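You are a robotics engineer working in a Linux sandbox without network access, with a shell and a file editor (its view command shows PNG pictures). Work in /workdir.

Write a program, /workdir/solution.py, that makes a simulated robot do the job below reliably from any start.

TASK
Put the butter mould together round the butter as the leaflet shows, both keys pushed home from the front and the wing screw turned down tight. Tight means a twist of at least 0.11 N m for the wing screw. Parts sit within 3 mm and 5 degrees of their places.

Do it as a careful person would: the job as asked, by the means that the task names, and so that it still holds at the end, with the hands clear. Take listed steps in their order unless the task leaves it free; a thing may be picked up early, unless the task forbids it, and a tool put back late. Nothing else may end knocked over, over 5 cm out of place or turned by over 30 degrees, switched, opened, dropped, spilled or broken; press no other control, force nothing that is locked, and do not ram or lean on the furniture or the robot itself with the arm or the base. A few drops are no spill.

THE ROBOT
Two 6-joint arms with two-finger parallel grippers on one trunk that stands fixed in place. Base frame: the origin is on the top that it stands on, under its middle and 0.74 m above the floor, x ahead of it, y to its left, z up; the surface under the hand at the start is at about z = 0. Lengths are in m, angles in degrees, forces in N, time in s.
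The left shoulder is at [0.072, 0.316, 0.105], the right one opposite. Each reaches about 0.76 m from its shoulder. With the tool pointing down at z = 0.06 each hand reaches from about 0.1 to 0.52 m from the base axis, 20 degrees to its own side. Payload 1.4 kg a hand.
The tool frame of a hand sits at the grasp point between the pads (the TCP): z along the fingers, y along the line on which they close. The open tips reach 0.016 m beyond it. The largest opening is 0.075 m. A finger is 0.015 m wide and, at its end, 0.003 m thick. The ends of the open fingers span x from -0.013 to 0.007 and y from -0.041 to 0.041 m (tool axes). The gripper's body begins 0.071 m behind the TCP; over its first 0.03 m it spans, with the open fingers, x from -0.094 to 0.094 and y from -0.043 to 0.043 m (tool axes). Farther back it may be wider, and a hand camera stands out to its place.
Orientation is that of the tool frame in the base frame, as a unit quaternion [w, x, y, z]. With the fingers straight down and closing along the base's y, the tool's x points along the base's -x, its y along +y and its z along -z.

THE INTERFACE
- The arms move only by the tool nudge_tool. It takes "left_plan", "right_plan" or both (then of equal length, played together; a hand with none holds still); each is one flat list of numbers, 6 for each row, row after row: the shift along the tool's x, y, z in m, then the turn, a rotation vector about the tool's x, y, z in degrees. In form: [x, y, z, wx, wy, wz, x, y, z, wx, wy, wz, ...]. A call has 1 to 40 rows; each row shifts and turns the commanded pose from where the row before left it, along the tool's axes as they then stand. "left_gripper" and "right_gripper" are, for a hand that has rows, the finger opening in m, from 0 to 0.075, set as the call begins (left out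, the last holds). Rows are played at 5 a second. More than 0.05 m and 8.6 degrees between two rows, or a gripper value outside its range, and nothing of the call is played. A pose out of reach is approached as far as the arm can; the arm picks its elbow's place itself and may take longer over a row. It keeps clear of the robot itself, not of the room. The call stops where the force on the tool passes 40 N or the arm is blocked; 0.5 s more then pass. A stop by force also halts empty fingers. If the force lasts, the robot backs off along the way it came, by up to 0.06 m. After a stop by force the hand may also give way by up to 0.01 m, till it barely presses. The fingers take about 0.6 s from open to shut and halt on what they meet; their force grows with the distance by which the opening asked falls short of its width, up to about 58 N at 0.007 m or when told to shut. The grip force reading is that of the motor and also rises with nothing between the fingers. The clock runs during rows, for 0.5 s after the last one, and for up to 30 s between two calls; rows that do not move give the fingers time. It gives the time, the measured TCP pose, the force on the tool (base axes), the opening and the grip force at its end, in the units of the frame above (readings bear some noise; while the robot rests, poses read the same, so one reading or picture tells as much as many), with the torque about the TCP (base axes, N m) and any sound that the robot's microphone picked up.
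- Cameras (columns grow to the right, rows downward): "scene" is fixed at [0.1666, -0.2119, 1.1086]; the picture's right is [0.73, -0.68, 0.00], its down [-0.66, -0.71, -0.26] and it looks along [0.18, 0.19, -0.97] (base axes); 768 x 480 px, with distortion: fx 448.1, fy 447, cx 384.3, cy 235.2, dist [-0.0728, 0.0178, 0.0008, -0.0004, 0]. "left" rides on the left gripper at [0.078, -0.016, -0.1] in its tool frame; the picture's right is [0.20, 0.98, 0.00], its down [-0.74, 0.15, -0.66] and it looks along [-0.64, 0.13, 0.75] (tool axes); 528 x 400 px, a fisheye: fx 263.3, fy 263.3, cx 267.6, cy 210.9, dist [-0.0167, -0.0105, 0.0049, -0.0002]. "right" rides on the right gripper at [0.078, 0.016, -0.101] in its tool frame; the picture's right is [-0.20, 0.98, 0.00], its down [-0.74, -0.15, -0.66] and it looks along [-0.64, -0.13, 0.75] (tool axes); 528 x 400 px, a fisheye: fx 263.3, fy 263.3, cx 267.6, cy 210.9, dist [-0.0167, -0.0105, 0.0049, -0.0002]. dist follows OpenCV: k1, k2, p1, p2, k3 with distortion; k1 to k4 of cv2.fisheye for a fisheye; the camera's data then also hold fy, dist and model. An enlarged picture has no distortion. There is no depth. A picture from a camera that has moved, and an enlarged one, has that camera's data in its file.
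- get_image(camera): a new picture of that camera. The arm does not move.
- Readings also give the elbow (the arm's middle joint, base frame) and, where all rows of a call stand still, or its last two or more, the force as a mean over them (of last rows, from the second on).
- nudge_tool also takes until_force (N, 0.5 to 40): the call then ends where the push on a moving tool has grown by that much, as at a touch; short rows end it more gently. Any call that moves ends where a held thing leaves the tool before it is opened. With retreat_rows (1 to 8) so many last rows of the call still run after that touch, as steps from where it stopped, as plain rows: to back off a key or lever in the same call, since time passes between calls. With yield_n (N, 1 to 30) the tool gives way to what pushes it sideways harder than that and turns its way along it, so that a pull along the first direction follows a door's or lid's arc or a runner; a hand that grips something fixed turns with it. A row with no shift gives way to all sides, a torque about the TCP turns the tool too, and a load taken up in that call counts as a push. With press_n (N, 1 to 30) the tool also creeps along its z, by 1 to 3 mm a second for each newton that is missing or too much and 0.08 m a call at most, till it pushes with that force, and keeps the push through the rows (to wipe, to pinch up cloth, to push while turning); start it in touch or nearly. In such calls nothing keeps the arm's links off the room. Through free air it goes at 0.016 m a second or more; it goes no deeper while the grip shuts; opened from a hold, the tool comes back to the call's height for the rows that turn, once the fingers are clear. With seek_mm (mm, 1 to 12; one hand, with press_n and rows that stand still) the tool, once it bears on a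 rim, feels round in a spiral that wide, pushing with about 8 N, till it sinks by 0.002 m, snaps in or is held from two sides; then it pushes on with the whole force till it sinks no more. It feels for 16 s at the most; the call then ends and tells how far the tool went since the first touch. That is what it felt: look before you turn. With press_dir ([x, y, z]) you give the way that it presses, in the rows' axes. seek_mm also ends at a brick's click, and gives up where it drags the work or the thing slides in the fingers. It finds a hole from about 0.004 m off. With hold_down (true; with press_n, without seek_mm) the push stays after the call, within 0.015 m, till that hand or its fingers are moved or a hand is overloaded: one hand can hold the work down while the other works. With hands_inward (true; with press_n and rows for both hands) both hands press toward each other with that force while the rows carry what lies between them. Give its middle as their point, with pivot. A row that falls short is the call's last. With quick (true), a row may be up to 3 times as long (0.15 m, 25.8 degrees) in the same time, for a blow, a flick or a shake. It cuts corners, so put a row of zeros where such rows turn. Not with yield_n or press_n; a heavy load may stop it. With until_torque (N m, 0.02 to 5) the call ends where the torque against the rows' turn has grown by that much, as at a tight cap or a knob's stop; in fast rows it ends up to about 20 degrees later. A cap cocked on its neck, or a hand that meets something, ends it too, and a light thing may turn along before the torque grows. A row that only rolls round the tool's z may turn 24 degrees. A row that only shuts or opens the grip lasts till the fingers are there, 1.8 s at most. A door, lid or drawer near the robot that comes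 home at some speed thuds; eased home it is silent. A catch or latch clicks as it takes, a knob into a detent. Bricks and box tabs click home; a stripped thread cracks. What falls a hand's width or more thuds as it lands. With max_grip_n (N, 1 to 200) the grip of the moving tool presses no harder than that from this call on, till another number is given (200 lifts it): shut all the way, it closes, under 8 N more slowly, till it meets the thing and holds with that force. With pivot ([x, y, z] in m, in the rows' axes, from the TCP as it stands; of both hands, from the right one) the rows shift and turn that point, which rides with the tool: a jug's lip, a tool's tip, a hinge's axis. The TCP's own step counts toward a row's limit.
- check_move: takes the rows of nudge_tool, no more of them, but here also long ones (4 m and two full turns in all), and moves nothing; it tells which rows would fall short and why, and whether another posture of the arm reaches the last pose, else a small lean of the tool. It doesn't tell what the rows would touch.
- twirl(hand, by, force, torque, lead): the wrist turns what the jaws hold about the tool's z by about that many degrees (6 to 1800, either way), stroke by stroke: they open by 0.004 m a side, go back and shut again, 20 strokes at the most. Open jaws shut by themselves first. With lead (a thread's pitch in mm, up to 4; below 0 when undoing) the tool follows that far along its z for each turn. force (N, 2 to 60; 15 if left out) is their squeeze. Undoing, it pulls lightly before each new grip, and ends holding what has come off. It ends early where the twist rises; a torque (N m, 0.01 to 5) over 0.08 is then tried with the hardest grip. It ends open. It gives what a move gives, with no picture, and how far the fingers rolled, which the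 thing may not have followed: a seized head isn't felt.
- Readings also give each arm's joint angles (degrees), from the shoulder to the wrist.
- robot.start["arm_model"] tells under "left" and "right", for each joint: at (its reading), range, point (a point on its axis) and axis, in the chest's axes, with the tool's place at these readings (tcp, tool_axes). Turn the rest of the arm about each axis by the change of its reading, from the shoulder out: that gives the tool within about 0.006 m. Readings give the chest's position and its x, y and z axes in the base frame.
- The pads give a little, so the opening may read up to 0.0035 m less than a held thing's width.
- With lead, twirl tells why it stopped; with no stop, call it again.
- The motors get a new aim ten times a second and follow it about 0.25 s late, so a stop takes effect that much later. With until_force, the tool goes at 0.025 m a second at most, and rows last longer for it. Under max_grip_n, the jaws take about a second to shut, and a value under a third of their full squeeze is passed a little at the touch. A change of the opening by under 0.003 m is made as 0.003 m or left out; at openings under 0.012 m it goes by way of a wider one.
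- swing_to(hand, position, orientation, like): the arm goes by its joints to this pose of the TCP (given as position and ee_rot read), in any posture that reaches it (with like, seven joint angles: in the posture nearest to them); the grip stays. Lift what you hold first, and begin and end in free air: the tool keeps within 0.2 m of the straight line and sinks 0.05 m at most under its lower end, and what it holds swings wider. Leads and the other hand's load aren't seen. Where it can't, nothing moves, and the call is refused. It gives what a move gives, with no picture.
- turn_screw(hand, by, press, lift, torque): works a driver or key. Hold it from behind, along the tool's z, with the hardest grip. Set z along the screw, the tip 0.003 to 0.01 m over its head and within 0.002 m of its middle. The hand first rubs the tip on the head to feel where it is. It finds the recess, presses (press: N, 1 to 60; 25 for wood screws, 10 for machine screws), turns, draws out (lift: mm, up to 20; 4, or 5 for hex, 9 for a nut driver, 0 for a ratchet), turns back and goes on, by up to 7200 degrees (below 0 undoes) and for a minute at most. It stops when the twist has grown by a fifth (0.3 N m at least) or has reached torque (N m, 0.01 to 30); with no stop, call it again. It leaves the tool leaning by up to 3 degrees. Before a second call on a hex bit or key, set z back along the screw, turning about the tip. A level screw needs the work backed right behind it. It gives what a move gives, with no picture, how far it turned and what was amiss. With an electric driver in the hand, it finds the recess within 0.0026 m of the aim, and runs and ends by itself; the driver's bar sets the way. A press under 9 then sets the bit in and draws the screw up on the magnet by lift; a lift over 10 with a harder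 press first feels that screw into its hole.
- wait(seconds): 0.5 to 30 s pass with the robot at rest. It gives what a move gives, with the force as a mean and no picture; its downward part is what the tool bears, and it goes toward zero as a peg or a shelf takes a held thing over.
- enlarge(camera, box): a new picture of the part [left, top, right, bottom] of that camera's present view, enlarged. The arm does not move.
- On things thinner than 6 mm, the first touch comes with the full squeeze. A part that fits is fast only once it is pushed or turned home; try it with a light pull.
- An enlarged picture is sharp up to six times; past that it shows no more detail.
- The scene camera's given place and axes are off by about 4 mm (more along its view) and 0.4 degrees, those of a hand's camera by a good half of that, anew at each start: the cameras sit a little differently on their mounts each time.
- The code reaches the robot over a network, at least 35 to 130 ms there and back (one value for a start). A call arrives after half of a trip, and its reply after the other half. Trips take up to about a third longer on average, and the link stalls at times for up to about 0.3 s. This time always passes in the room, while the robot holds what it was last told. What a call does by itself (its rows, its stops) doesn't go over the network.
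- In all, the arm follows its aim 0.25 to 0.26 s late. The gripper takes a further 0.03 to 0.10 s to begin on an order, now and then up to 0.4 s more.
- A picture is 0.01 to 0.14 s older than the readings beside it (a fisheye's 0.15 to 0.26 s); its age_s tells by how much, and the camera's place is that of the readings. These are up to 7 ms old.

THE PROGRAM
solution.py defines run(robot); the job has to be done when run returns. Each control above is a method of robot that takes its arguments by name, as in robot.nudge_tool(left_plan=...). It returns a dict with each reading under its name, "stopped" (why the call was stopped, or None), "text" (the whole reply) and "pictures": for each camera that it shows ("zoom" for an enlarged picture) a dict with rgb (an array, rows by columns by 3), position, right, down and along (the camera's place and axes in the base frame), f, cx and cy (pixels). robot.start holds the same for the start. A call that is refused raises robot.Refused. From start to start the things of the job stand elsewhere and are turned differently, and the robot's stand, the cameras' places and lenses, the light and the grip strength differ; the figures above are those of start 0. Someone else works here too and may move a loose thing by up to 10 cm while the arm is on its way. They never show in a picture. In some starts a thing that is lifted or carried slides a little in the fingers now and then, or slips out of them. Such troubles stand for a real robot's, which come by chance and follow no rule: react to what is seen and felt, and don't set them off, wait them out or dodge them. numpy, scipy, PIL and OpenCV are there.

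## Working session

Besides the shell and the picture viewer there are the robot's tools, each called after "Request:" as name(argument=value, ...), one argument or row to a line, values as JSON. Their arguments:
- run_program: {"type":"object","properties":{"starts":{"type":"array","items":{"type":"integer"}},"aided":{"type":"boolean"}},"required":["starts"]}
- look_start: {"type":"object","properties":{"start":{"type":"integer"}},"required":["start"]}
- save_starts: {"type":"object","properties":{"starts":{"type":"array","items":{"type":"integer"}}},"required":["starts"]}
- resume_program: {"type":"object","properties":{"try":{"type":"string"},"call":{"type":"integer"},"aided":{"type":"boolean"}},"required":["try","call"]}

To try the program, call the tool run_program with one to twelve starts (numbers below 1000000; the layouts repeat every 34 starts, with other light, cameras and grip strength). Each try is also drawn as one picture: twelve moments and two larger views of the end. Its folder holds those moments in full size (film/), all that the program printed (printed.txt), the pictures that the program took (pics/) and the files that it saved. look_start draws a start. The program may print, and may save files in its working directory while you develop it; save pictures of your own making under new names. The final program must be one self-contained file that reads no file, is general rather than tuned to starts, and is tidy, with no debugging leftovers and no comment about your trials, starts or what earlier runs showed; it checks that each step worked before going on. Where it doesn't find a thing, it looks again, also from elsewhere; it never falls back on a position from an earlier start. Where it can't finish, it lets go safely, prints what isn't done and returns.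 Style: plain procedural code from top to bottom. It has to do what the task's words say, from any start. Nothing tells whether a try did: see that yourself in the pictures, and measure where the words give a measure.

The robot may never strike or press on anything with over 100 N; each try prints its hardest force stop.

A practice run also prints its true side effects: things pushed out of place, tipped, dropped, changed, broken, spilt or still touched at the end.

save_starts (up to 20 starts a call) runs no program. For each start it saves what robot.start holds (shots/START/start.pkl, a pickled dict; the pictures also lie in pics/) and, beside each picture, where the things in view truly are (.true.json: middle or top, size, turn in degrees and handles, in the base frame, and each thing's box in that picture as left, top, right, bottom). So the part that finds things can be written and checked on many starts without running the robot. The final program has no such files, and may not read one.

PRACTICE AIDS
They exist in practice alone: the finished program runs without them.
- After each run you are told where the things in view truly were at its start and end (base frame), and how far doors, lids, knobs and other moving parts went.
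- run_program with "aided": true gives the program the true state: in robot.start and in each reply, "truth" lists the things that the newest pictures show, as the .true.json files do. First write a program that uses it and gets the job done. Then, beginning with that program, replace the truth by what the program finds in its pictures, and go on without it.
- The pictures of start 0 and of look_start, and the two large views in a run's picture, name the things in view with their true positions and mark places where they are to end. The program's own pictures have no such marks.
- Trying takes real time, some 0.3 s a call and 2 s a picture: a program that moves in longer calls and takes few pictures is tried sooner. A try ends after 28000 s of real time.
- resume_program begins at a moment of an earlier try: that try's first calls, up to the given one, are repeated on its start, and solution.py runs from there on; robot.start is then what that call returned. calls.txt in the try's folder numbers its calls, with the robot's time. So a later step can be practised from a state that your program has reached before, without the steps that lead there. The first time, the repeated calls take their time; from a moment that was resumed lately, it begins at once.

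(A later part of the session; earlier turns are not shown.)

```bash
cd /workdir && cat s/a_geo.py s/b_shapes.py s/c_vision.py
```

```text
import cv2
import numpy as np
from scipy.optimize import least_squares
from scipy.sparse import coo_matrix
from scipy.sparse.csgraph import dijkstra
from scipy.spatial.transform import Rotation

DEG = np.pi / 180
MM = 0.001


# ---------------------------------------------------------------- poses (4 x 4 matrices, or stacks of them)

def shift(x=0.0, y=0.0, z=0.0):
    T = np.zeros(np.broadcast(x, y, z).shape + (4, 4)) + np.eye(4)
    T[..., 0, 3], T[..., 1, 3], T[..., 2, 3] = x, y, z
    return T


def turn(axis, angle):
    i, j = {'x': (1, 2), 'y': (2, 0), 'z': (0, 1)}[axis]
    c, s = np.cos(angle), np.sin(angle)
    T = np.zeros(np.shape(angle) + (4, 4)) + np.eye(4)
    T[..., i, i], T[..., i, j], T[..., j, i], T[..., j, j] = c, -s, s, c
    return T


def flat(x, y, yaw):
    return shift(x, y) @ turn('z', yaw)


def skew(v):
    return np.array([[0, -v[2], v[1]], [v[2], 0, -v[0]], [-v[1], v[0], 0]])


def screw_motion(twist):
    """The pose that a twist (three shifts, three turns) leads to."""
    angle, W = max(norm(twist[3:]), 1e-6), skew(twist[3:])
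    a, b, c = np.sin(angle) / angle, (1 - np.cos(angle)) / angle**2, (angle - np.sin(angle)) / angle**3
    T = shift(*(np.eye(3) + b * W + c * W @ W) @ twist[:3])
    T[:3, :3] += a * W + b * W @ W
    return T


def step_of(T):
    """The shift and the rotation vector of a pose."""
    return np.r_[T[:3, 3], Rotation.from_matrix(T[:3, :3]).as_rotvec()]


def inv(T):
    return np.linalg.inv(T)


def apply(T, points):
    return points @ np.swapaxes(T[..., :3, :3], -1, -2) + (T[..., None, :3, 3] if T.ndim > 2 else T[:3, 3])


def norm(v):
    return np.linalg.norm(v, axis=-1)


def unit(v):
    return np.asarray(v, float) / (norm(v)[..., None] + 1e-12)


def yaw_of(T):
    return np.arctan2(T[..., 1, 0], T[..., 0, 0])


def level(pose):
    return flat(pose[0, 3], pose[1, 3], yaw_of(pose))


def wrap(angle):
    return (angle + np.pi) % (2 * np.pi) - np.pi


def grid(*axes):
    return [a.ravel() for a in np.meshgrid(*axes, indexing='ij')]


# ---------------------------------------------------------------- the arms' kinematics

SIDE = {'left': 1.0, 'right': -1.0}
OTHER = {'left': 'right', 'right': 'left'}
ROOT = {hand: np.array([0.06, 0.3 * side, 0.105]) for hand, side in SIDE.items()}
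LOW = np.array([-140, -86, -68, -88, -88, -118]) * DEG
HIGH = np.array([140, 116, 85, 88, 88, 118]) * DEG
FLANGE = shift(0.1663, 0, -0.044) @ turn('y', np.pi / 2)


def links(hand, q):
    """The frames of the six joints and, last, of the tool."""
    q = np.moveaxis(q, -1, 0)
    frames = [shift(*ROOT[hand]) @ turn('z', q[0])]
    for step, axis, angle in (((0.02, 0, 0), 'y', q[1]), ((0, 0, 0.264), 'y', q[2]), ((0.245, 0, 0.06), 'y', q[3]),
                              ((0.074, 0, 0), 'z', -q[4]), ((0, 0, 0), 'x', q[5])):
        frames.append(frames[-1] @ shift(*step) @ turn(axis, angle))
    return frames + [frames[-1] @ FLANGE]


def forward(hand, q):
    return links(hand, q)[-1]


def joints_for(hand, T):
    """The joint angles for a pose of the tool, not minding their ranges; nan where it is too far."""
    x, y, z = T[..., :3, 0], T[..., :3, 1], T[..., :3, 2]
    wrist = T[..., :3, 3] - 0.1663 * z - 0.044 * x - ROOT[hand]
    q1 = np.arctan2(wrist[..., 1], wrist[..., 0])
    c, s = np.cos(q1), np.sin(q1)
    pitch = np.arctan2(-z[..., 2], z[..., 0] * c + z[..., 1] * s)
    q5 = np.arcsin(np.clip(z[..., 0] * s - z[..., 1] * c, -1, 1))
    up = np.stack([c * np.sin(pitch), s * np.sin(pitch), np.cos(pitch)], -1)
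    q6 = np.arctan2((y * up).sum(-1), -(x * up).sum(-1))
    out, high = norm(wrist[..., :2]) - 0.02 - 0.074 * np.cos(pitch), wrist[..., 2] + 0.074 * np.sin(pitch)
    a, b, d = 0.264, np.hypot(0.245, 0.06), np.hypot(out, high)
    d = np.where((d > 0.1) & (d < a + b - 0.0001), d, np.nan)
    q2 = np.arctan2(out, high) - np.arccos((a * a + d * d - b * b) / (2 * a * d))
    q3 = np.arccos((d * d - a * a - b * b) / (2 * a * b)) - np.arctan2(0.245, 0.06)
    return np.stack([q1, q2, q3, pitch - q2 - q3, q5, q6], -1)


def leeway(q):
    """How far the joints are from the nearest end of their ranges."""
    return np.nan_to_num(np.minimum(q - LOW, HIGH - q).min(-1), nan=-1.0)


def joint_twists(hand, q):
    """The twist of each joint in the base frame, as columns."""
    frames = links(hand, q)[:6]
    axes = np.array([sign * F[:3, k] for F, k, sign in zip(frames, (2, 1, 1, 1, 2, 0), (1, 1, 1, 1, -1, 1))])
    return np.c_[np.cross([F[:3, 3] for F in frames], axes), axes].T


# ---------------------------------------------------------------- the things' shapes, made of prisms (sizes in mm)

PRISM_AXES = {'z': np.eye(3), 'y': np.array([[1, 0, 0], [0, 0, -1], [0, 1, 0.0]]), 'x': np.array([[0, 0, 1], [1, 0, 0], [0, 1, 0.0]])}


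def rect(width, height, radius=0.0, at=(0, 0)):
    points = []
    for quarter, (i, j) in enumerate(((1, 1), (-1, 1), (-1, -1), (1, -1))):
        for a in (quarter + (np.linspace(0, 1, 5) if radius else np.zeros(1))) * np.pi / 2:
            points.append((i * (width / 2 - radius) + radius * np.cos(a), j * (height / 2 - radius) + radius * np.sin(a)))
    return np.add(points, at)


def disc(radius, at=(0, 0), corners=24):
    a = np.arange(corners) * 2 * np.pi / corners
    return radius * np.c_[np.cos(a), np.sin(a)] + at


def mirrored(half):
    return np.vstack([half, np.array(half)[::-1] * (-1, 1)])


def prism(outline, low, high, axis='z', holes=(), bevel=0.0):
    loops = [np.array(outline) * MM] + [np.array(hole)[::-1] * MM for hole in holes]
    a, R = np.vstack(loops), PRISM_AXES[axis]
    corners = np.vstack([np.c_[loops[0], np.full(len(loops[0]), z * MM)] for z in (low, high)]) @ R.T
    return dict(R=R, loops=loops, a=a, b=np.vstack([np.roll(loop, -1, 0) for loop in loops]), bevel=bevel * MM,
                low=np.append(a.min(0), low * MM), high=np.append(a.max(0), high * MM), corners=corners)


def placed(prisms, T):
    """The prisms, taken to this pose."""
    found = []
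    for pr in prisms:
        R = T[:3, :3] @ pr['R']
        at = T[:3, 3] @ R
        found.append(dict(pr, R=R, loops=[loop + at[:2] for loop in pr['loops']], a=pr['a'] + at[:2], b=pr['b'] + at[:2],
                          low=pr['low'] + at, high=pr['high'] + at, corners=apply(T, pr['corners'])))
    return found


def in_outline(pr, xy):
    a, b, y = pr['a'], pr['b'], xy[:, 1:2]
    crossing = a[:, 0] + (y - a[:, 1]) * (b[:, 0] - a[:, 0]) / (b[:, 1] - a[:, 1] + 1e-15)
    return (((a[:, 1] > y) != (b[:, 1] > y)) & (xy[:, :1] < crossing)).sum(1) % 2 == 1


def inside(prisms, points):
    hit = np.zeros(len(points), bool)
    for pr in prisms:
        local = points @ pr['R']
        i = np.flatnonzero(np.all((local > pr['low']) & (local < pr['high']), 1) & ~hit)
        hit[i] = in_outline(pr, local[i, :2])
    return hit


def hidden(prisms, points, eye):
    """Whether the prisms block the sight from each point to the eye."""
    hit = np.zeros(len(points), bool)
    for pr in prisms:
        local, ray = points @ pr['R'], (eye - points) @ pr['R'] + 1e-12
        t0, t1 = (pr['low'] - local) / ray, (pr['high'] - local) / ray
        near, far = np.maximum(np.minimum(t0, t1).max(1), 0), np.minimum(np.maximum(t0, t1).min(1), 1)
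        i = np.flatnonzero((near < far) & ~hit)
        if len(i):
            p, v = local[i, :2] + ray[i, :2] * near[i, None], ray[i, :2] * (far - near)[i, None]
            e, w = pr['b'] - pr['a'], pr['a'] - p[:, None]
            det = v[:, :1] * e[:, 1] - v[:, 1:] * e[:, 0] + 1e-18
            s, u = (w[..., 0] * e[:, 1] - w[..., 1] * e[:, 0]) / det, (w[..., 0] * v[:, 1:] - w[..., 1] * v[:, :1]) / det
            hit[i] = ((s > 0) & (s < 1) & (u >= 0) & (u <= 1)).any(1) | in_outline(pr, p + v / 2)
    return hit


def edge_samples(prisms, spacing):
    """Points along the body's edges, with their direction and the normals of the two faces that meet there."""
    rows, up = [], np.array([0, 0, 1.0])
    for pr in prisms:
        low, high = up * pr['low'][2], up * pr['high'][2]
        for k, loop in enumerate(pr['loops']):
            corners = np.c_[loop, np.zeros(len(loop))]
            normals = unit(np.cross(np.roll(corners, -1, 0) - corners, up))
            bevel = 0 if k else pr['bevel']
            for a, b, n, before in zip(corners, np.roll(corners, -1, 0), normals, np.roll(normals, 1, 0)):
                for p, q, n1, n2, r in ((a + low, b + low, n, -up, bevel), (a + high, b + high, n, up, bevel),
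                                        (a + low, a + high, before, n, bevel * (np.cross(before, n)[2] > 0))):
                    count = max(1, int(norm(q - p) / spacing))
                    along = p + (q - p) * (np.arange(count)[:, None] + 0.5) / count
                    rest = np.r_[pr['R'] @ unit(q - p), pr['R'] @ n1, pr['R'] @ n2, r, n1 @ n2 > 0.86]
                    rows.append(np.c_[along @ pr['R'].T, np.tile(rest, (count, 1))])
    E = np.vstack(rows)
    round_edge = [E[:, 6:9] * np.cos(a) + np.cross(E[:, 3:6], E[:, 6:9]) * np.sin(a) for a in (np.arange(16) + 0.5) * np.pi / 8]
    solid = np.array([inside(prisms, E[:, :3] + 0.3 * MM * r) for r in round_edge])
    filled, outward = solid.sum(0), unit(-sum(r * s[:, None] for r, s in zip(round_edge, solid)))
    keep = (filled < 15) & ((filled != 8) | (E[:, 13] > 0))
    E, filled = E[keep], filled[keep]
    return dict(points=E[:, :3], along=E[:, 3:6], n1=E[:, 6:9], n2=E[:, 9:12], bevel=E[:, 12] * (filled <= 8), smooth=E[:, 13] > 0, outward=outward[keep])


def wire(corners):
    """Edge samples along a line, such as a printed one or an outline that is always seen from the same side."""
    corners = np.array(corners) * MM
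    points = np.vstack([np.linspace(a, b, int(norm(b - a) / (0.5 * MM)), endpoint=False) for a, b in zip(corners, corners[1:])])
    normals = np.tile((0, 0, 1.0), (len(points), 1))
    return dict(points=points, along=unit(np.diff(points, axis=0, append=corners[-1:])), n1=normals, n2=normals, outward=normals,
                bevel=np.zeros(len(points)), smooth=np.zeros(len(points), bool))


def shape(colour, prisms, spacing=1.5 * MM, printed=()):
    """A body, with the outlines of what is printed on its top; these count only in close pictures."""
    corners = np.vstack([pr['corners'] for pr in prisms])
    low, high = corners.min(0), corners.max(0)
    body = np.random.default_rng(0).uniform(low + MM, high - MM, (1500, 3))
    lines = [edge_samples(prisms, spacing)] + [wire([(x, y, high[2] / MM) for x, y in np.vstack([loop, loop[0]])]) for loop in printed]
    edges = {key: np.concatenate([line[key] for line in lines]) for key in lines[0]}
    return dict(edges, printed=np.arange(len(edges['points'])) >= len(lines[0]['points']), colour=colour, prisms=prisms, corners=corners,
                low=low, high=high, body=body[inside(prisms, body)][:48])


def base_prisms():
    grooves = [rect(151.3, 11.16, at=(0, y)) for y in (-32.03, 32.03)]
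    prisms = [prism(rect(250, 140, 8.3), 0, 23.3, bevel=3.3), prism(rect(250, 140, 8.3), 23.3, 31.9, holes=grooves)]
    for side in (-1, 1):
        tenon = mirrored([(10, 115.9), (10, 153.1), (7.8, 156.5)]) + (100 * side, 0)
        prisms += [prism(rect(23.9, 31.7, at=(100 * side, 0)), 31.9, 115.9, bevel=0.7),
                   prism(tenon, -6.95, 6.95, 'y', [rect(8.4, 11.5, at=(100 * side, 137.65))], 0.7),
                   prism(disc(3.9, (30 * side, 0), 16), 31.9, 37.5), prism(disc(2.4, (30 * side, 0), 16), 37.5, 39.4)]
    return prisms


BOARDS = {kind: [prism(mirrored(half), -5, 5, 'y', bevel=0.55)] for kind, half in (
    ('side', [(75, 0), (75, 64), (62.6, 64), (60.8, 60.8), (60.8, 35.5), (49.3, 35.5), (49.3, 60.8), (47.5, 64)]),
    ('end', [(24.6, 0), (26.4, 3.2), (26.4, 28.75), (37.7, 28.75), (37.7, 3.2), (39.5, 0), (52, 0), (52, 56)]))}
RACK_SLOTS = (('end', -81.4, 107.2), ('end', -41.4, 107.2), ('side', -1.3, 153.4), ('side', 38.7, 153.4))
RACK = [prism(rect(180, 207, 6.1), 0, 5, bevel=1.5),
        prism(rect(180, 207, 6.1), 5, 18.9, holes=[rect(length, 12.65, at=(0, y)) for _, y, length in RACK_SLOTS], bevel=0.2)]
SHAPES = {
    'base': shape('wood', base_prisms()),
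    'bar': shape('wood', [prism(rect(248, 54, 6.5), 0, 16, holes=[rect(21.25, 15.17, at=(x, 0)) for x in (-100, 100)] + [disc(8.6)], bevel=0.5)]),
    'side': shape('wood', BOARDS['side']),
    'end': shape('wood', BOARDS['end']),
    'key': shape('walnut', [prism(rect(14, 20, at=(0, -16.5)), 0, 18, bevel=2.4), prism(mirrored([(3.45, -6.5), (3.45, 18.5), (1.85, 26.5)]), 0, 9, bevel=0.5)], MM),
    'press': shape('wood', [prism(rect(98, 52), 0, 10.1, bevel=1), prism(disc(12.9), 10.1, 34, bevel=1)]),
    'pattern': shape('walnut', [prism(rect(98, 52), 0, 12, bevel=1)], printed=[rect(90.4, 45.1), rect(87.6, 42.4)] + [disc(3.95, at, 16) for at in disc(11.5, corners=8)]),
    'butter': shape('butter', [prism(rect(95, 50), 0, 32, bevel=3.2)]),
    'screw': shape('walnut', [prism(rect(50, 24, 7.2, (0, 42)), -7, 7, 'y', bevel=1.6), prism(disc(13), 21.7, 30), prism(disc(7.6), 0, 21.7)], MM),
    'slab': shape('white', [prism(rect(130, 80), 0, 5, bevel=1)]),
    'rack': shape('wood', RACK),
    'full rack': shape('wood', RACK + [placed(BOARDS[kind], shift(0, y * MM, 5 * MM))[0] for kind, y, _ in RACK_SLOTS]),
    'leaflet': shape('white', [prism([(-96.5, 0), (-85, 0), (53, 263), (50, 265)], -210, 210, 'x')], 5 * MM),
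}


FINGER = dict(wire([(6.3, 17.2, -35.2), (6.2, 7.2, -11.2), (6.2, 2.3, 16.1), (5.2, 0, 15.8), (-5.2, 0, 15.8), (-17, 0, 2.7), (-30.2, 0, -16.2)]),
              colour='robot', printed=np.False_)


def gripper_prisms(gap):
    """The fingers and the gripper's body in the tool frame, a little large: they hide things from the hand's camera."""
    half = gap / MM / 2 - 0.5
    prisms = [prism(rect(104, 24, at=(-43, -78)), -46, 46, 'y')]
    for side in (-1, 1):
        wedge = np.array([(half, 17), (half, -70), (half + 25, -70), (half + 25, -48), (half + 9, -11), (half + 4, 17)]) * (side, 1)
        prisms += [prism(wedge[::side], -5, 7.5, 'x'),
                   prism([(7, 17), (-6, 17), (-18, 3), (-52, -35), (-96, -51), (-96, -70), (7, -70)], *sorted((side * half, side * (half + 4))), 'y')]
    return prisms


# ---------------------------------------------------------------- pictures: lens, colours, edges

COLOURS = {  # log red/green, log green/blue and log brightness, each against the table's: mean and spread
    'table': ((0.0, 0.0, -0.1), (0.07, 0.07, 0.45)),
    'wood': ((0.42, 0.52, 0.25), (0.10, 0.11, 0.40)),
    'walnut': ((0.46, 0.38, -0.50), (0.12, 0.11, 0.30)),
    'butter': ((0.29, 0.70, 0.60), (0.07, 0.11, 0.25)),
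    'white': ((0.20, 0.20, 0.55), (0.07, 0.08, 0.25)),
    'robot': ((0.19, 0.17, -0.75), (0.07, 0.07, 0.35)),
}


def lens(view, X):
    """The pixels of points in the camera's frame."""
    if view.get('model') == 'fisheye':
        r = np.hypot(X[..., 0], X[..., 1]) + 1e-9
        angle = np.minimum(np.arctan2(r, X[..., 2]), 1.4)
        scale = angle * np.polyval(np.r_[view['dist'][::-1], 1], angle * angle) / r
        x, y = scale * X[..., 0], scale * X[..., 1]
    else:
        z = np.maximum(X[..., 2], MM)
        x, y = X[..., 0] / z, X[..., 1] / z
        if 'dist' in view:
            k1, k2, p1, p2, k3 = view['dist']
            r2 = np.minimum(x * x + y * y, 2.0)
            scale = 1 + r2 * (k1 + r2 * (k2 + r2 * k3))
            x, y = x * scale + 2 * p1 * x * y + p2 * (r2 + 2 * x * x), y * scale + p1 * (r2 + 2 * y * y) + 2 * p2 * x * y
    return np.stack([view['f'] * x + view['cx'] - 0.5, view.get('fy', view['f']) * y + view['cy'] - 0.5], -1)


def pixels(view, points):
    return lens(view, apply(inv(view['pose']), points))


def in_picture(view, uv, border=4):
    height, width = view['rgb'].shape[:2]
    ok = (uv[..., 0] > border) & (uv[..., 0] < width - 1 - border) & (uv[..., 1] > border) & (uv[..., 1] < height - 1 - border)
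    return ok & (norm(uv - (view['cx'], view['cy'])) < 275 - border) if view.get('model') == 'fisheye' else ok


def lookup(image, uv):
    """The picture's values at these pixels, zero outside it."""
    u, v = (uv[..., 0] + 0.5).astype(int), (uv[..., 1] + 0.5).astype(int)
    height, width = image.shape[:2]
    return image[np.clip(v, 0, height - 1), np.clip(u, 0, width - 1)] * ((u >= 0) & (u < width) & (v >= 0) & (v < height))


def tone(view):
    if 'tone' not in view:
        view['tone'] = cv2.GaussianBlur(np.log(view['rgb'].astype(np.float32) + 14), (0, 0), 0.8)
    return view['tone']


def yellowness(view):
    """A picture in which butter stands out from all else, whatever the shadows."""
    if 'yellowness' not in view:
        view['yellowness'] = tone(view) @ np.float32([-1.5, 3, -1.5])
    return view['yellowness']


def colours(view):
    """For each material, how likely each pixel shows it."""
    if 'colours' not in view:
        wide = tone(view.get('whole', view))[::3, ::3].reshape(-1, 3)
        bluish = wide[(wide[:, 2] - wide[:, 0] > 0.15) & (wide[:, 1] > 3.8)]
        red, green, blue = cv2.split(tone(view) - (np.median(bluish, 0) if len(bluish) > 300 else np.float32([4.4, 4.6, 4.8])))
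        features = red - green, green - blue, green
        cost = np.array([sum(((f - m) / s)**2 for f, m, s in zip(features, *model)) for model in COLOURS.values()])
        likely = (1 + cost / 4)**-3.5
        view['colours'] = dict(zip(COLOURS, likely / likely.sum(0)))
    return view['colours']


def edge_maps(view, blur):
    """For twelve directions, how near each pixel is to an edge across that direction."""
    if blur not in view:
        smooth = cv2.GaussianBlur(tone(view), (0, 0), 1.0)
        gx, gy = cv2.Sobel(smooth, cv2.CV_32F, 1, 0) / 4, cv2.Sobel(smooth, cv2.CV_32F, 0, 1) / 4
        xx, xy, yy = (cv2.transform(g, np.ones((1, 3))) for g in (gx * gx, gx * gy, gy * gy))
        power, angle = (xx + yy) / (xx + yy + 0.06**2), np.arctan2(2 * xy, xx - yy)
        reach = cv2.getStructuringElement(cv2.MORPH_ELLIPSE, (blur, blur))
        maps = [cv2.dilate(np.uint8(255 * power * np.exp(4 * np.cos(angle - k * np.pi / 6) - 4)), reach) for k in range(12)]
        view[blur] = np.array([cv2.GaussianBlur(m, (0, 0), 0.5 + blur / 3) for m in maps])
    return view[blur]


def edge_support(view, uv, normals, blur):
    maps = edge_maps(view, blur)
    k = np.round(np.arctan2(normals[:, 1], normals[:, 0]) * 12 / np.pi).astype(int) % 12
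    u, v = (uv[..., 0] + 0.5).astype(int), (uv[..., 1] + 0.5).astype(int)
    return maps[k, np.clip(v, 0, maps.shape[1] - 1), np.clip(u, 0, maps.shape[2] - 1)] / 255


def edges_across(image, uv, normals, reach):
    """The places and strengths of the four strongest edges along each normal."""
    s = np.arange(-reach - 2, reach + 3, dtype=np.float32)
    profile = 0
    for aside in (-2, 0, 2):
        xy = np.float32(uv[:, None] + normals[:, None] * s[:, None] + aside * (normals[:, ::-1] * (1, -1))[:, None])
        profile = profile + cv2.remap(image, xy[..., 0], xy[..., 1], cv2.INTER_LINEAR, borderMode=cv2.BORDER_REPLICATE) / 3
    slope = norm(np.atleast_3d(profile[:, 2:] - profile[:, :-2]))
    a, b, c = slope[:, :-2], slope[:, 1:-1], slope[:, 2:]
    peaks, places = np.where((b >= a) & (b > c), b, 0), s[2:-2] + 0.5 * (a - c) / np.minimum(a - 2 * b + c, -1e-6)
    best = np.argsort(-peaks, 1)[:, :4]
    return np.take_along_axis(places, best, 1), np.take_along_axis(peaks, best, 1)


# ---------------------------------------------------------------- fitting the shapes to pictures

def covers(view, scene):
    """All that can hide something in this picture, as prisms with their pose."""
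    found = [(SHAPES[thing['kind']]['prisms'], thing['pose']) for thing in scene]
    return found + ([(view['gripper'], view['pose'] @ inv(view['mount']))] if 'gripper' in view else [])


def in_sight(view, points, scene, owner=None):
    """Which points the camera sees; a point that is sunk a little in another thing than its owner still counts."""
    free, eye = in_picture(view, pixels(view, points)), view['pose'][:3, 3]
    for prisms, T in covers(view, scene):
        if free.any():
            lead = 0 if owner and T is owner['pose'] else 4 * MM
            free[free] = ~hidden(prisms, apply(inv(T), points[free] + lead * unit(eye - points[free])), apply(inv(T), eye))
    return free


def outline(view, thing, scene, spacing):
    """The thing's edges as the picture should show them: pixels, normals, and how a twist moves them."""
    body, T, C = SHAPES.get(thing['kind'], FINGER), thing['pose'], view['pose']
    to_eye = apply(inv(T), C[:3, 3]) - body['points']
    rim = ((body['n1'] * to_eye).sum(1) > 0) != ((body['n2'] * to_eye).sum(1) > 0)
    middle, across = body['n1'] + body['n2'], np.cross(body['along'], to_eye)
    facing = unit(np.where(rim[:, None], across * np.sign((across * middle).sum(1))[:, None], middle))
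    rounded = body['points'] + body['bevel'][:, None] * (facing - middle / (1 + (body['n1'] * body['n2']).sum(1))[:, None])
    points = apply(T, rounded * (1, thing.get('squeezed', 1), 1))
    uv = pixels(view, points)
    tangent = pixels(view, points + 1.5 * MM * body['along'] @ T[:3, :3].T) - uv
    spaced = np.diff(np.floor(np.cumsum(np.minimum(norm(tangent) / spacing, 1))), prepend=0) > 0
    too_fine = body['printed'] & (view['f'] * MM < 2.5 * norm(to_eye))
    i = np.flatnonzero(spaced & (rim | ~(body['smooth'] | (body['colour'] == 'butter'))) & ~too_fine & in_picture(view, uv))
    i = i[in_sight(view, apply(T, body['points'][i] + 0.2 * MM * body['outward'][i]), scene, thing)]
    points, uv = points[i], uv[i]
    slope = np.stack([pixels(view, points + 1e-5 * e) - uv for e in np.eye(3)], -1) / 1e-5
    return dict(view=view, thing=thing, uv=uv, normals=unit(tangent[i, ::-1] * (-1, 1)), scale=view['f'] / norm(points - C[:3, 3]),
                motion=np.concatenate([slope, np.cross(points[:, None], slope)], -1))


def freedom(T, shifts, turns):
    """Twists, as columns, for shifts (mm) along and turns (degrees) about the axes of T."""
    spread = np.r_[np.multiply(shifts, MM), np.multiply(turns, DEG)]
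    R = T[:3, :3]
    return (np.block([[R, skew(T[:3, 3]) @ R], [np.zeros((3, 3)), R]]) * spread)[:, spread > 0]


def sliding(thing, shifts, turns):
    return freedom(shift(*thing['pose'][:3, 3]), (shifts, shifts, 0), (0, 0, turns))


def together(items, twists):
    return [(item, twists) for item in items]


def fit(views, fitted, scene, doubts, blurs=(), tolerances=(3, 1.5, 0.8, 0.5)):
    """Moves cameras and things till the edges of the fitted things match the pictures.

    Each doubt is a list of (view or thing, twists of one standard deviation), moved by the same unknowns. With blurs a
    random search comes first. Each fitted thing is rated; the unknowns are returned, doubt by doubt."""
    ends = np.cumsum([doubt[0][1].shape[1] for doubt in doubts])
    items = {id(item): item for item in views + fitted + [item for doubt in doubts for item, _ in doubt]}
    moves = {key: np.zeros((6, ends[-1])) for key in items}
    for doubt, end in zip(doubts, ends):
        for item, twists in doubt:
            moves[id(item)][:, end - twists.shape[1]:end] += twists
    x = np.zeros(ends[-1])
    for tolerance in ([None] if blurs else []) + list(tolerances):
        terms = [outline(view, thing, scene, 5 if tolerance else 9) for view in views for thing in fitted]
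        terms = [term for term in terms if len(term['uv']) > 3]
        for term in terms:
            term['slope'] = term['motion'] @ (moves[id(term['thing'])] - moves[id(term['view'])])
        step = refining_step(terms, x, tolerance) if tolerance or not terms else searching_step(terms, len(x), blurs)
        x += step
        for key, item in items.items():
            item['pose'] = screw_motion(moves[key] @ step) @ item['pose']
    for thing in fitted:
        rate(thing, [term for term in terms if term['thing'] is thing])
    rate(fitted[0], [term for term in terms if term['thing'] is fitted[0] or term['thing'].get('on') is fitted[0]])
    return np.split(x, ends[:-1])


def rate(thing, terms):
    """Notes how many of its edges show, how well they match, and how well those match that hold it in the weakest direction."""
    weights = np.concatenate([term['weight'] for term in terms] + [np.zeros(5)])
    across = [np.einsum('ni,nij->nj', term['normals'], term['motion'][..., :2]) / term['scale'][:, None] for term in terms]
    holds = (np.vstack(across + [np.zeros((5, 2))]) @ disc(1, corners=16).T)**2
    thing.update(edges=len(weights) - 5, match=weights.mean(), weakest=((weights @ holds + 3) / (holds.sum(0) + 5)).min())


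def searching_step(terms, unknowns, blurs):
    rng = np.random.default_rng(0)
    slopes = np.concatenate([term['slope'].reshape(-1, unknowns) for term in terms])
    strength, directions = np.linalg.eigh(slopes.T @ slopes / len(slopes))
    tries = rng.normal(size=(900, unknowns)) * (np.arange(900) > 0)[:, None]
    for blur in blurs:
        score = sum(edge_support(t['view'], t['uv'] + np.moveaxis(t['slope'] @ tries.T, 2, 0), t['normals'], blur).sum(1) for t in terms)
        best = tries[np.argsort(0.004 * (tries**2).sum(1) - score / (len(slopes) / 2))[:30]]
        jitter = np.minimum(0.5, 0.25 * blur / np.sqrt(np.abs(strength) + 1e-9))
        tries = np.repeat(best, 30, 0) + (rng.normal(size=tries.shape) * jitter) @ directions.T
        tries[::30] = best
    return best[0]


def refining_step(terms, x, tolerance):
    for term in terms:
        image = yellowness(term['view']) if term['thing']['kind'] == 'butter' else tone(term['view'])
        term['places'], term['powers'] = edges_across(image, term['uv'], term['normals'], int(3 * tolerance + 3))
        term['rate'] = np.einsum('ni,nip->np', term['normals'], term['slope'])
    step = np.zeros(len(x))
    for _ in range(6):
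        H, g = np.eye(len(x)), -(x + step)
        for term in terms:
            spread = np.hypot(min(tolerance, term['thing'].get('leash', tolerance)), 0.15 * MM * term['scale'])
            misses = term['places'] - (term['rate'] @ step)[:, None]
            good = term['powers']**2 / (term['powers']**2 + 0.06**2) * np.exp(-0.5 * (misses / (1.5 * spread[:, None]))**2)
            term['weight'] = good.max(1)
            weighted = term['rate'].T * term['weight'] / (3 * spread)**2
            H, g = H + weighted @ term['rate'], g + weighted @ misses[np.arange(len(good)), good.argmax(1)]
        step = step + np.linalg.solve(H, g)
    return step
```

```bash
cd /workdir && cat s/d_find.py s/e_clear.py
```

```text
# ---------------------------------------------------------------- finding things on the table

CELL = 0.005
CELLS = np.stack(np.meshgrid(np.arange(-0.1, 0.85, CELL), np.arange(-0.85, 0.9, CELL), [0.0]), -1)[:, :, 0]
TABLE = {'inland': np.where(CELLS[..., 0] > 0, 1.0, 0.0)}
UPRIGHT = np.eye(4)


def on_map(chart, points):
    return lookup(chart, (points[..., :2] - CELLS[0, 0, :2]) / CELL)


def resting(kind, attitude):
    """The pose of a thing that lies on the table in this attitude, with its middle over the origin."""
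    corners = apply(attitude, SHAPES[kind]['corners'])
    low, high = corners.min(0), corners.max(0)
    return shift(-(low[0] + high[0]) / 2, -(low[1] + high[1]) / 2, SHAPES['slab']['high'][2] * (kind == 'butter') - low[2]) @ attitude


def middle_of(thing):
    body = SHAPES[thing['kind']]
    return apply(thing['pose'], (body['low'] + body['high']) / 2)


def unexplained(view, scene):
    """How much each pixel may show something new: not the robot, and none of the known things."""
    mask = np.ones(view['rgb'].shape[:2], np.float32)
    for thing in scene:
        for pr in SHAPES[thing['kind']]['prisms']:
            cv2.fillConvexPoly(mask, cv2.convexHull(np.int32(np.clip(pixels(view, apply(thing['pose'], pr['corners'])), -5000, 5000) + 0.5)), 0)
    return mask * (1 - colours(view)['robot'])


def colour_evidence(kind, views, scene):
    """For each picture three maps: usable pixels, those of the thing's colour, and those of the ground round it."""
    own, maps = SHAPES[kind]['colour'], []
    for view in views:
        c, usable = colours(view), unexplained(view, scene)
        like = c[own] + {'wood': 0.6 * c['walnut'], 'walnut': 0.4 * c['wood'], 'butter': 0.2 * c['wood'], 'white': 0.3 * c['wood']}[own]
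        maps.append((usable, usable * like, usable * (c['table'] + c['white'] * (own != 'white'))))
    return maps


def colour_score(views, maps, poses, body, ring):
    """How well the colours speak for a thing at each of these poses; a picture that shows otherwise counts against it."""
    score = np.zeros(len(poses))
    for view, (usable, own, ground) in zip(views, maps):
        near = np.flatnonzero(in_picture(view, pixels(view, poses[:, :3, 3]), -20))
        uv = lens(view, np.float32(apply(inv(view['pose']) @ poses[near], np.vstack([body, ring]))))
        on, round_it = uv[:, :len(body)], uv[:, len(body):]
        a, b = lookup(usable, on).mean(1), lookup(usable, round_it).mean(1)
        score[near] += np.minimum(a, b) * (2 * lookup(own, on).mean(1) * lookup(ground, round_it).mean(1) / (a * b + 0.01) - 0.5)
    return score


def candidates(kind, views, scene, attitude, near, count):
    """The places and turns at which the colours speak most for the thing."""
    rest, maps = resting(kind, attitude), colour_evidence(kind, views, scene)
    corners, body = apply(rest, SHAPES[kind]['corners']), apply(rest, SHAPES[kind]['body'][:30])
    half = corners.max(0)[:2]
    pitch = np.clip(half.min() / 3.5, 4 * MM, 20 * MM)
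    ring = np.c_[np.vstack([rect(*(2 * half + 2.5 * pitch)) * (u, v) for u, v in ((1, 1), (1, 0.35), (0.65, 1), (0.2, 1))]), np.zeros(16)]
    x, y = grid(np.arange(0.03, 0.8, pitch), np.arange(-0.8, 0.8, pitch))
    places = np.c_[x, y, np.full(len(x), body[:, 2].mean())]
    free = distance(obstacles([thing for thing in scene if {thing['kind'], kind} != {'butter', 'slab'}]), places) > 0.012
    places = places[free & (on_map(TABLE['inland'], places) > 0.01) & (True if near is None else norm(places[:, :2] - near[:2]) < near[2])]
    seen = [[lookup(m, pixels(view, places)) for m in three[:2]] for view, three in zip(views, maps)]
    usable, own = np.sum(seen, 0)
    places = places[np.argsort(0.5 * usable - own)[:min(400, np.sum(own > 0.25 * usable + 0.1))]]
    yaws = np.linspace(-np.pi, np.pi, int(np.clip(5 * half.max() / pitch, 20, 48)), endpoint=False)
    i, yaw = grid(np.arange(len(places)), yaws)
    poses = flat(places[i, 0], places[i, 1], yaw)
    score, found = colour_score(views, maps, poses, body, ring), []
    while len(found) < count and len(score) and score.max() > 0:
        k = score.argmax()
        found.append(dict(kind=kind, pose=poses[k] @ rest, colour=score[k], pitch=pitch, turn=yaws[1] - yaws[0]))
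        score[(norm(poses[:, :2, 3] - poses[k, :2, 3]) < 1.5 * half.min() + pitch) & (np.abs(wrap(yaw - yaw[k])) < 0.6)] = 0
    return found


def clearest(views, thing, scene, count):
    """The pictures that show most of the thing."""
    sizes = np.array([len(outline(view, thing, scene + [thing], 9)['uv']) for view in views])
    return [views[k] for k in np.argsort(-sizes)[:count] if sizes[k] > 5]


def find(kind, views, scene, attitudes=(UPRIGHT,), near=None, count=4, lean=0.0):
    """The thing of this kind that fits the pictures best, beside those of the scene; None if there is none."""
    found = [thing for attitude in attitudes for thing in candidates(kind, views, scene, attitude, near, count)]
    best, top = None, max([thing['colour'] for thing in found], default=0)
    for thing in found:
        chosen = clearest(views, thing, scene, 3) if thing['colour'] > 0.55 * top else []
        if chosen:
            step = thing['pitch'] / MM
            doubt = freedom(shift(*thing['pose'][:3, 3]), (step, step, 4 * lean), (lean, lean, 0.7 * thing['turn'] / DEG))
            fit(chosen, [thing], scene + [thing], [[(thing, doubt)]], (9, 5, 3), (2, 1.2))
            thing['score'] = thing['match'] + 0.25 * thing['colour'] / top
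            if thing['match'] > 0.3 and (best is None or thing['score'] > best['score']):
                best = thing
    return best


def spot(kind, views, scene, attitudes=(UPRIGHT,), near=None):
    """Searches all the pictures together and, if that leaves a doubt, each by itself; None where nothing fits well."""
    thing = find(kind, views, scene, attitudes, near)
    if thing and thing['match'] > 0.75:
        return thing
    found = [thing] + [find(kind, [view], scene, attitudes, near) for view in views]
    return max((thing for thing in found if thing and thing['match'] > 0.6 and thing['colour'] > 0.4), key=lambda thing: thing['match'], default=None)


def chart_table(views):
    """Charts how far each spot lies inside the table's edge, and returns the leaflet, whose foot covers a strip of it."""
    seen = [pixels(view, CELLS) for view in views]
    blue = np.max([lookup(colours(view)['table'], uv) * in_picture(view, uv) for view, uv in zip(views, seen)], 0) > 0.7
    count, labels, stats, _ = cv2.connectedComponentsWithStats(cv2.morphologyEx(np.uint8(blue), cv2.MORPH_OPEN, np.ones((3, 3))))
    top = np.zeros(blue.shape, np.uint8)
    cv2.fillConvexPoly(top, cv2.convexHull(cv2.findNonZero(np.uint8(labels == 1 + stats[1:, cv2.CC_STAT_AREA].argmax()))), 1)
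    TABLE['inland'] = cv2.distanceTransform(top, cv2.DIST_L2, 3) * CELL
    along, deep = grid(np.linspace(-200, 200, 17), (-88, -70))
    strips = [np.c_[along, deep], np.c_[along, -193 - deep]] + [np.c_[np.full(3, end), (-88, -75, -62)] for end in (-222, 222)]
    x, y, yaw = grid(np.arange(0.45, 0.85, 0.008), np.arange(-0.6, 0.6, 0.015), np.arange(-115, -64, 4) * DEG)
    poses = flat(x, y, yaw)
    foot, front, left, right = (on_map(blue, apply(poses, np.c_[strip, 0 * strip[:, 0]] * MM)).mean(1) for strip in strips)
    score = front - foot + 0.25 * (left + right)
    return dict(kind='leaflet', pose=poses[score.argmax()])


# ---------------------------------------------------------------- keeping clear of things

def row_of(a, b, count, radius):
    return np.c_[np.linspace(a, b, count), np.full(count, radius)] * MM


def gripper_balls(hand, gap):
    """The gripper as balls (x, y, z, radius) in the tool frame."""
    x, y = grid(np.linspace(-85, -2, 6), np.linspace(-34, 34, 5))
    balls = [np.c_[x, y, np.full(30, -78), np.full(30, 11)] * MM, row_of((-44, 0, -110), (-44, 0, -190), 4, 31),
             row_of((0, 0, -113), (70, -15 * SIDE[hand], -113), 5, 10), row_of((86, -18 * SIDE[hand], -108), (92, -18 * SIDE[hand], -114), 2, 17)]
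    fin = np.array([(5, 16), (-5, 16), (-17, 3), (-26, -10), (-37, -24), (-50, -37), (-70, -47), (-94, -53), (-94, -68), (-40, -60), (11, -62), (9, -45),
                    (7, -30), (7, -15), (7, 0), (6, 8), (-11, 9), (-21, -4), (-31, -17), (-60, -42), (-82, -50), (-10, -15), (-15, -35)])
    thick = np.interp(fin[:, 1], (-50, -11, 16), (23, 7.2, 2.5))
    for y in (gap / MM / 2 + 0 * thick, gap / MM / 2 + thick):
        balls += [np.c_[fin[:, 0], side * y, fin[:, 1], np.where(fin[:, 1] > 10, -3, 0)] * MM for side in (-1, 1)]
    return np.vstack(balls)


ARM_BALLS = {1: row_of((0, 0, 130), (0, 0, 264), 3, 45), 2: row_of((0, 0, 60), (245, 0, 60), 6, 42),
             3: np.vstack([row_of((0, 0, 0), (74, 0, 0), 3, 42), row_of((74, 0, 45), (74, 0, 60), 2, 32)])}


def walls_of(pr):
    """Six planes (normal, offset) that enclose a prism."""
    loop = pr['loops'][0]
    if len(loop) != 4:
        loop = rect(*(pr['high'] - pr['low'])[:2], at=(pr['high'] + pr['low'])[:2] / 2)
    normals = unit((np.roll(loop, -1, 0) - loop)[:, ::-1] * (1, -1))
    planes = np.vstack([np.c_[normals, np.zeros(4), -(normals * loop).sum(1)], (0, 0, 1, -pr['high'][2]), (0, 0, -1, pr['low'][2])])
    return np.c_[planes[:, :3] @ pr['R'].T, planes[:, 3]]


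WALLS = {kind: np.array([walls_of(pr) for pr in body['prisms']]) for kind, body in SHAPES.items()}
WALLS['butter'] = np.array([walls_of(prism(rect(95, 50), 0, 35.5))])
FIXTURES = np.array([walls_of(prism(rect(200, 110, at=(-50, 0)), 0, 900))] +
                    [walls_of(prism(rect(*size, at=root[:2] / MM), 0, height)) for root in ROOT.values() for size, height in (((80, 80), 140), ((80, 204), 12))])


def obstacles(scene):
    return np.concatenate([FIXTURES] + [WALLS[thing['kind']] @ inv(thing['pose']) for thing in scene])


def distance(walls, points):
    """How far each point is from the nearest obstacle, up to 8 cm."""
    flat_points = np.float32(points.reshape(-1, 3))
    low, high = flat_points.min(0, initial=9), flat_points.max(0, initial=-9)
    near = (walls[..., :3] @ (low + high) / 2 - np.abs(walls[..., :3]) @ (high - low) / 2 + walls[..., 3]).max(1) < 0.08
    found = np.full(len(flat_points), 0.08, np.float32)
    for planes in np.float32(walls[near]):
        beyond = planes[:, :3] @ flat_points.T + planes[:, 3:]
        found = np.minimum(found, np.minimum(beyond.max(0), 0) + np.sqrt((np.maximum(beyond, 0)**2).sum(0)))
    return found.reshape(points.shape[:-1])


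def load_balls(kind, held):
    points = SHAPES[kind]['points']
    points = points[::len(points) // 70 + 1]
    return np.c_[apply(held, points), np.zeros(len(points))]


def arm_walls(hand, q):
    """An arm as an obstacle for the other one."""
    frames = links(hand, q)
    boxes = ((1, rect(90, 90), 0, 310), (2, rect(400, 90, at=(160, 0)), -30, 105), (6, rect(205, 130, at=(5, 0)), -200, 16))
    return np.array([walls_of(prism(*box)) @ inv(frames[k]) for k, *box in boxes])


def clearance(hand, q, balls, walls, floor=0.0):
    """For each posture, how far the arm and these balls of its tool keep from the obstacles and from this height."""
    frames = links(hand, q)
    points = np.concatenate([apply(frames[6], balls[:, :3])] + [apply(frames[k], b[:, :3]) for k, b in ARM_BALLS.items()], -2)
    radii = np.concatenate([balls[:, 3]] + [b[:, 3] for b in ARM_BALLS.values()])
    spare = np.minimum(distance(walls, points), points[..., 2] - floor) - radii
    upper_arm = apply(inv(frames[1]), points[..., :len(balls), :])
    upper_arm[..., 2] -= np.clip(upper_arm[..., 2], 0, 0.264)
    return np.minimum(spare.min(-1), (norm(upper_arm) - balls[:, 3]).min(-1) - 0.062)


# ---------------------------------------------------------------- grips, and where the parts belong

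def grips_at(points, tilts, yaws=(0, 180), leans=(0,)):
    """Poses of the tool in a part's frame: from above, turned, tilted about the closing line (plus: camera up), leaning sideways."""
    i, tilt, yaw, lean = grid(np.arange(len(points)), *(np.array(angles) * DEG for angles in (tilts, yaws, leans)))
    at = np.array(points)[i] * MM
    return turn('z', yaw) @ shift(at[:, 0], 0, at[:, 1]) @ turn('x', lean) @ turn('y', -tilt) @ turn('x', np.pi)


def part_type(width, opening, force, *ranked):
    """Grips come with a cost. A leaning grip only serves to reach a far part, which then settles square between the fingers."""
    grips = np.concatenate([grips for _, grips in ranked])
    awkward = np.concatenate([np.full(len(grips), cost) for cost, grips in ranked]) + 0.8 * np.arccos(np.clip(-grips[:, 2, 2], -1, 1))
    return dict(width=width * MM, opening=opening * MM, force=force, grips=grips, square=np.abs(grips[:, 2, 1]) < 0.01, awkward=awkward)


TILTS, FEW_TILTS = (0, 8, -8, 16, -16, 25, -25, 35, -35), (0, -18, -35)
PARTS = {
    'pattern': part_type(52, 75, 200, (0, grips_at([(0, 18)], TILTS)), (0.35, grips_at([(35, 20)], (15, 17))), (0.8, grips_at([(0, 20)], FEW_TILTS, leans=(5, -5)))),
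    'butter': part_type(50, 72, 5, (0, grips_at([(0, 23)], TILTS)), (0.15, grips_at([(0, 28)], TILTS)), (0.3, grips_at([(9, 32), (13, 31)], (0, -3))),
                        (0.8, grips_at([(0, 28)], FEW_TILTS, leans=(7, -7)))),
    'side': part_type(10, 28, 200, (0, grips_at([(68, 56)], TILTS)), (0.9, grips_at([(0, 68), (12, 68)], TILTS))),
    'end': part_type(10, 28, 200, (0, grips_at([(0, 51)], TILTS)), (0.1, grips_at([(10, 51)], TILTS)), (0.5, grips_at([(0, 58), (10, 58)], TILTS))),
    'press': part_type(25.8, 46, 200, (0, grips_at([(0, 29)], TILTS, range(0, 360, 45))), (0.3, grips_at([(0, 33)], TILTS, range(0, 360, 45)))),
    'bar': part_type(54, 75, 200, (0, grips_at([(0, 18)], TILTS)), (0.8, grips_at([(0, 22)], FEW_TILTS, leans=(7, -7)))),
    'key': part_type(14, 36, 200, (0, shift(y=-0.025) @ grips_at([(0, 19.5)], (-27, -33, -38), (-90,))), (0, shift(y=-0.018) @ grips_at([(0, 19)], (0, 15, -15, -30), (90, -90))),
                     (0.8, shift(y=-0.018) @ grips_at([(0, 22)], FEW_TILTS, (90, -90), (12, -12)))),
    'screw': part_type(50, 72, 200, (0, grips_at([(0, 36)], TILTS, (90, -90))),
                       (0, shift(z=0.042) @ grips_at([(0, 0)], (72, -72, 82, -82, 93, -93, 105, -105), (90, -90)) @ shift(z=-0.01))),
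}


def step(name, kind, place, hover, near, let_go, within, beside=0, bear=0):
    """A part's place on the base, with two stations on the way there and the least and most height at which it is let go (mm).

    Within tells for these two heights how far off the part may be seen if it has not caught on the way. A part that hides its
    place is aimed from beside it; one that slides in level bears down on its way."""
    turns = {'key': [0], 'screw': range(0, 360, 30)}.get(kind, [0, 180])
    return dict(name=name, kind=kind, places=flat(place[0] * MM, place[1] * MM, (place[3] + np.array(turns)) * DEG) @ shift(z=place[2] * MM),
                hover=np.array(hover) * MM, near=np.array(near) * MM, let_go=np.array(let_go) * MM, within=np.array(within) * MM,
                beside=beside * MM, bear=bear * MM)


STEPS = (
    step('pattern block', 'pattern', (0, 0, 31.9, 0), (0, 0, 30), (0, 0, 10.5), (-1, 0), (3.2, 3.2)),
    step('butter', 'butter', (0, 0, 43.9, 0), (0, 0, 25), (0, 0, 4), (-1.5, -1.5), (3, 3)),
    step('back side', 'side', (0, 32.03, 23.3, 0), (0, 10, 66), (0, 0, 12), (1, 4.5), (4.8, 6.5)),
    step('front side', 'side', (0, -32.03, 23.3, 0), (0, -10, 66), (0, 0, 12), (1, 4.5), (4.8, 6.5)),
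    step('first end board', 'end', (55.05, 0, 31.9, 90), (0, 0, 72), (0, 0, 59), (3, 16), (8, 21)),
    step('second end board', 'end', (-55.05, 0, 31.9, 90), (0, 0, 72), (0, 0, 59), (3, 16), (8, 21)),
    step('pressing block', 'press', (0, 0, 75.9, 0), (0, 0, 32), (0, 0, 16), (0, 3), (4, 7)),
    step('bridge bar', 'bar', (0, 0, 115.9, 0), (0, 0, 60), (0, 0, 45), (-1, 2), (5, 7), beside=45),
    step('first key', 'key', (100, -0.45, 131.9, 0), (0, -56, 18), (0, -45, 3), (-7, -7), (2.5, 2.5), bear=4),
    step('second key', 'key', (-100, -0.45, 131.9, 0), (0, -56, 18), (0, -45, 3), (-7, -7), (2.5, 2.5), bear=4),
    step('wing screw', 'screw', (0, 0, 122.5, 0), (0, 0, 28), (0, 0, 13.5), (-2, -2), (5.5, 5.5)),
)
```

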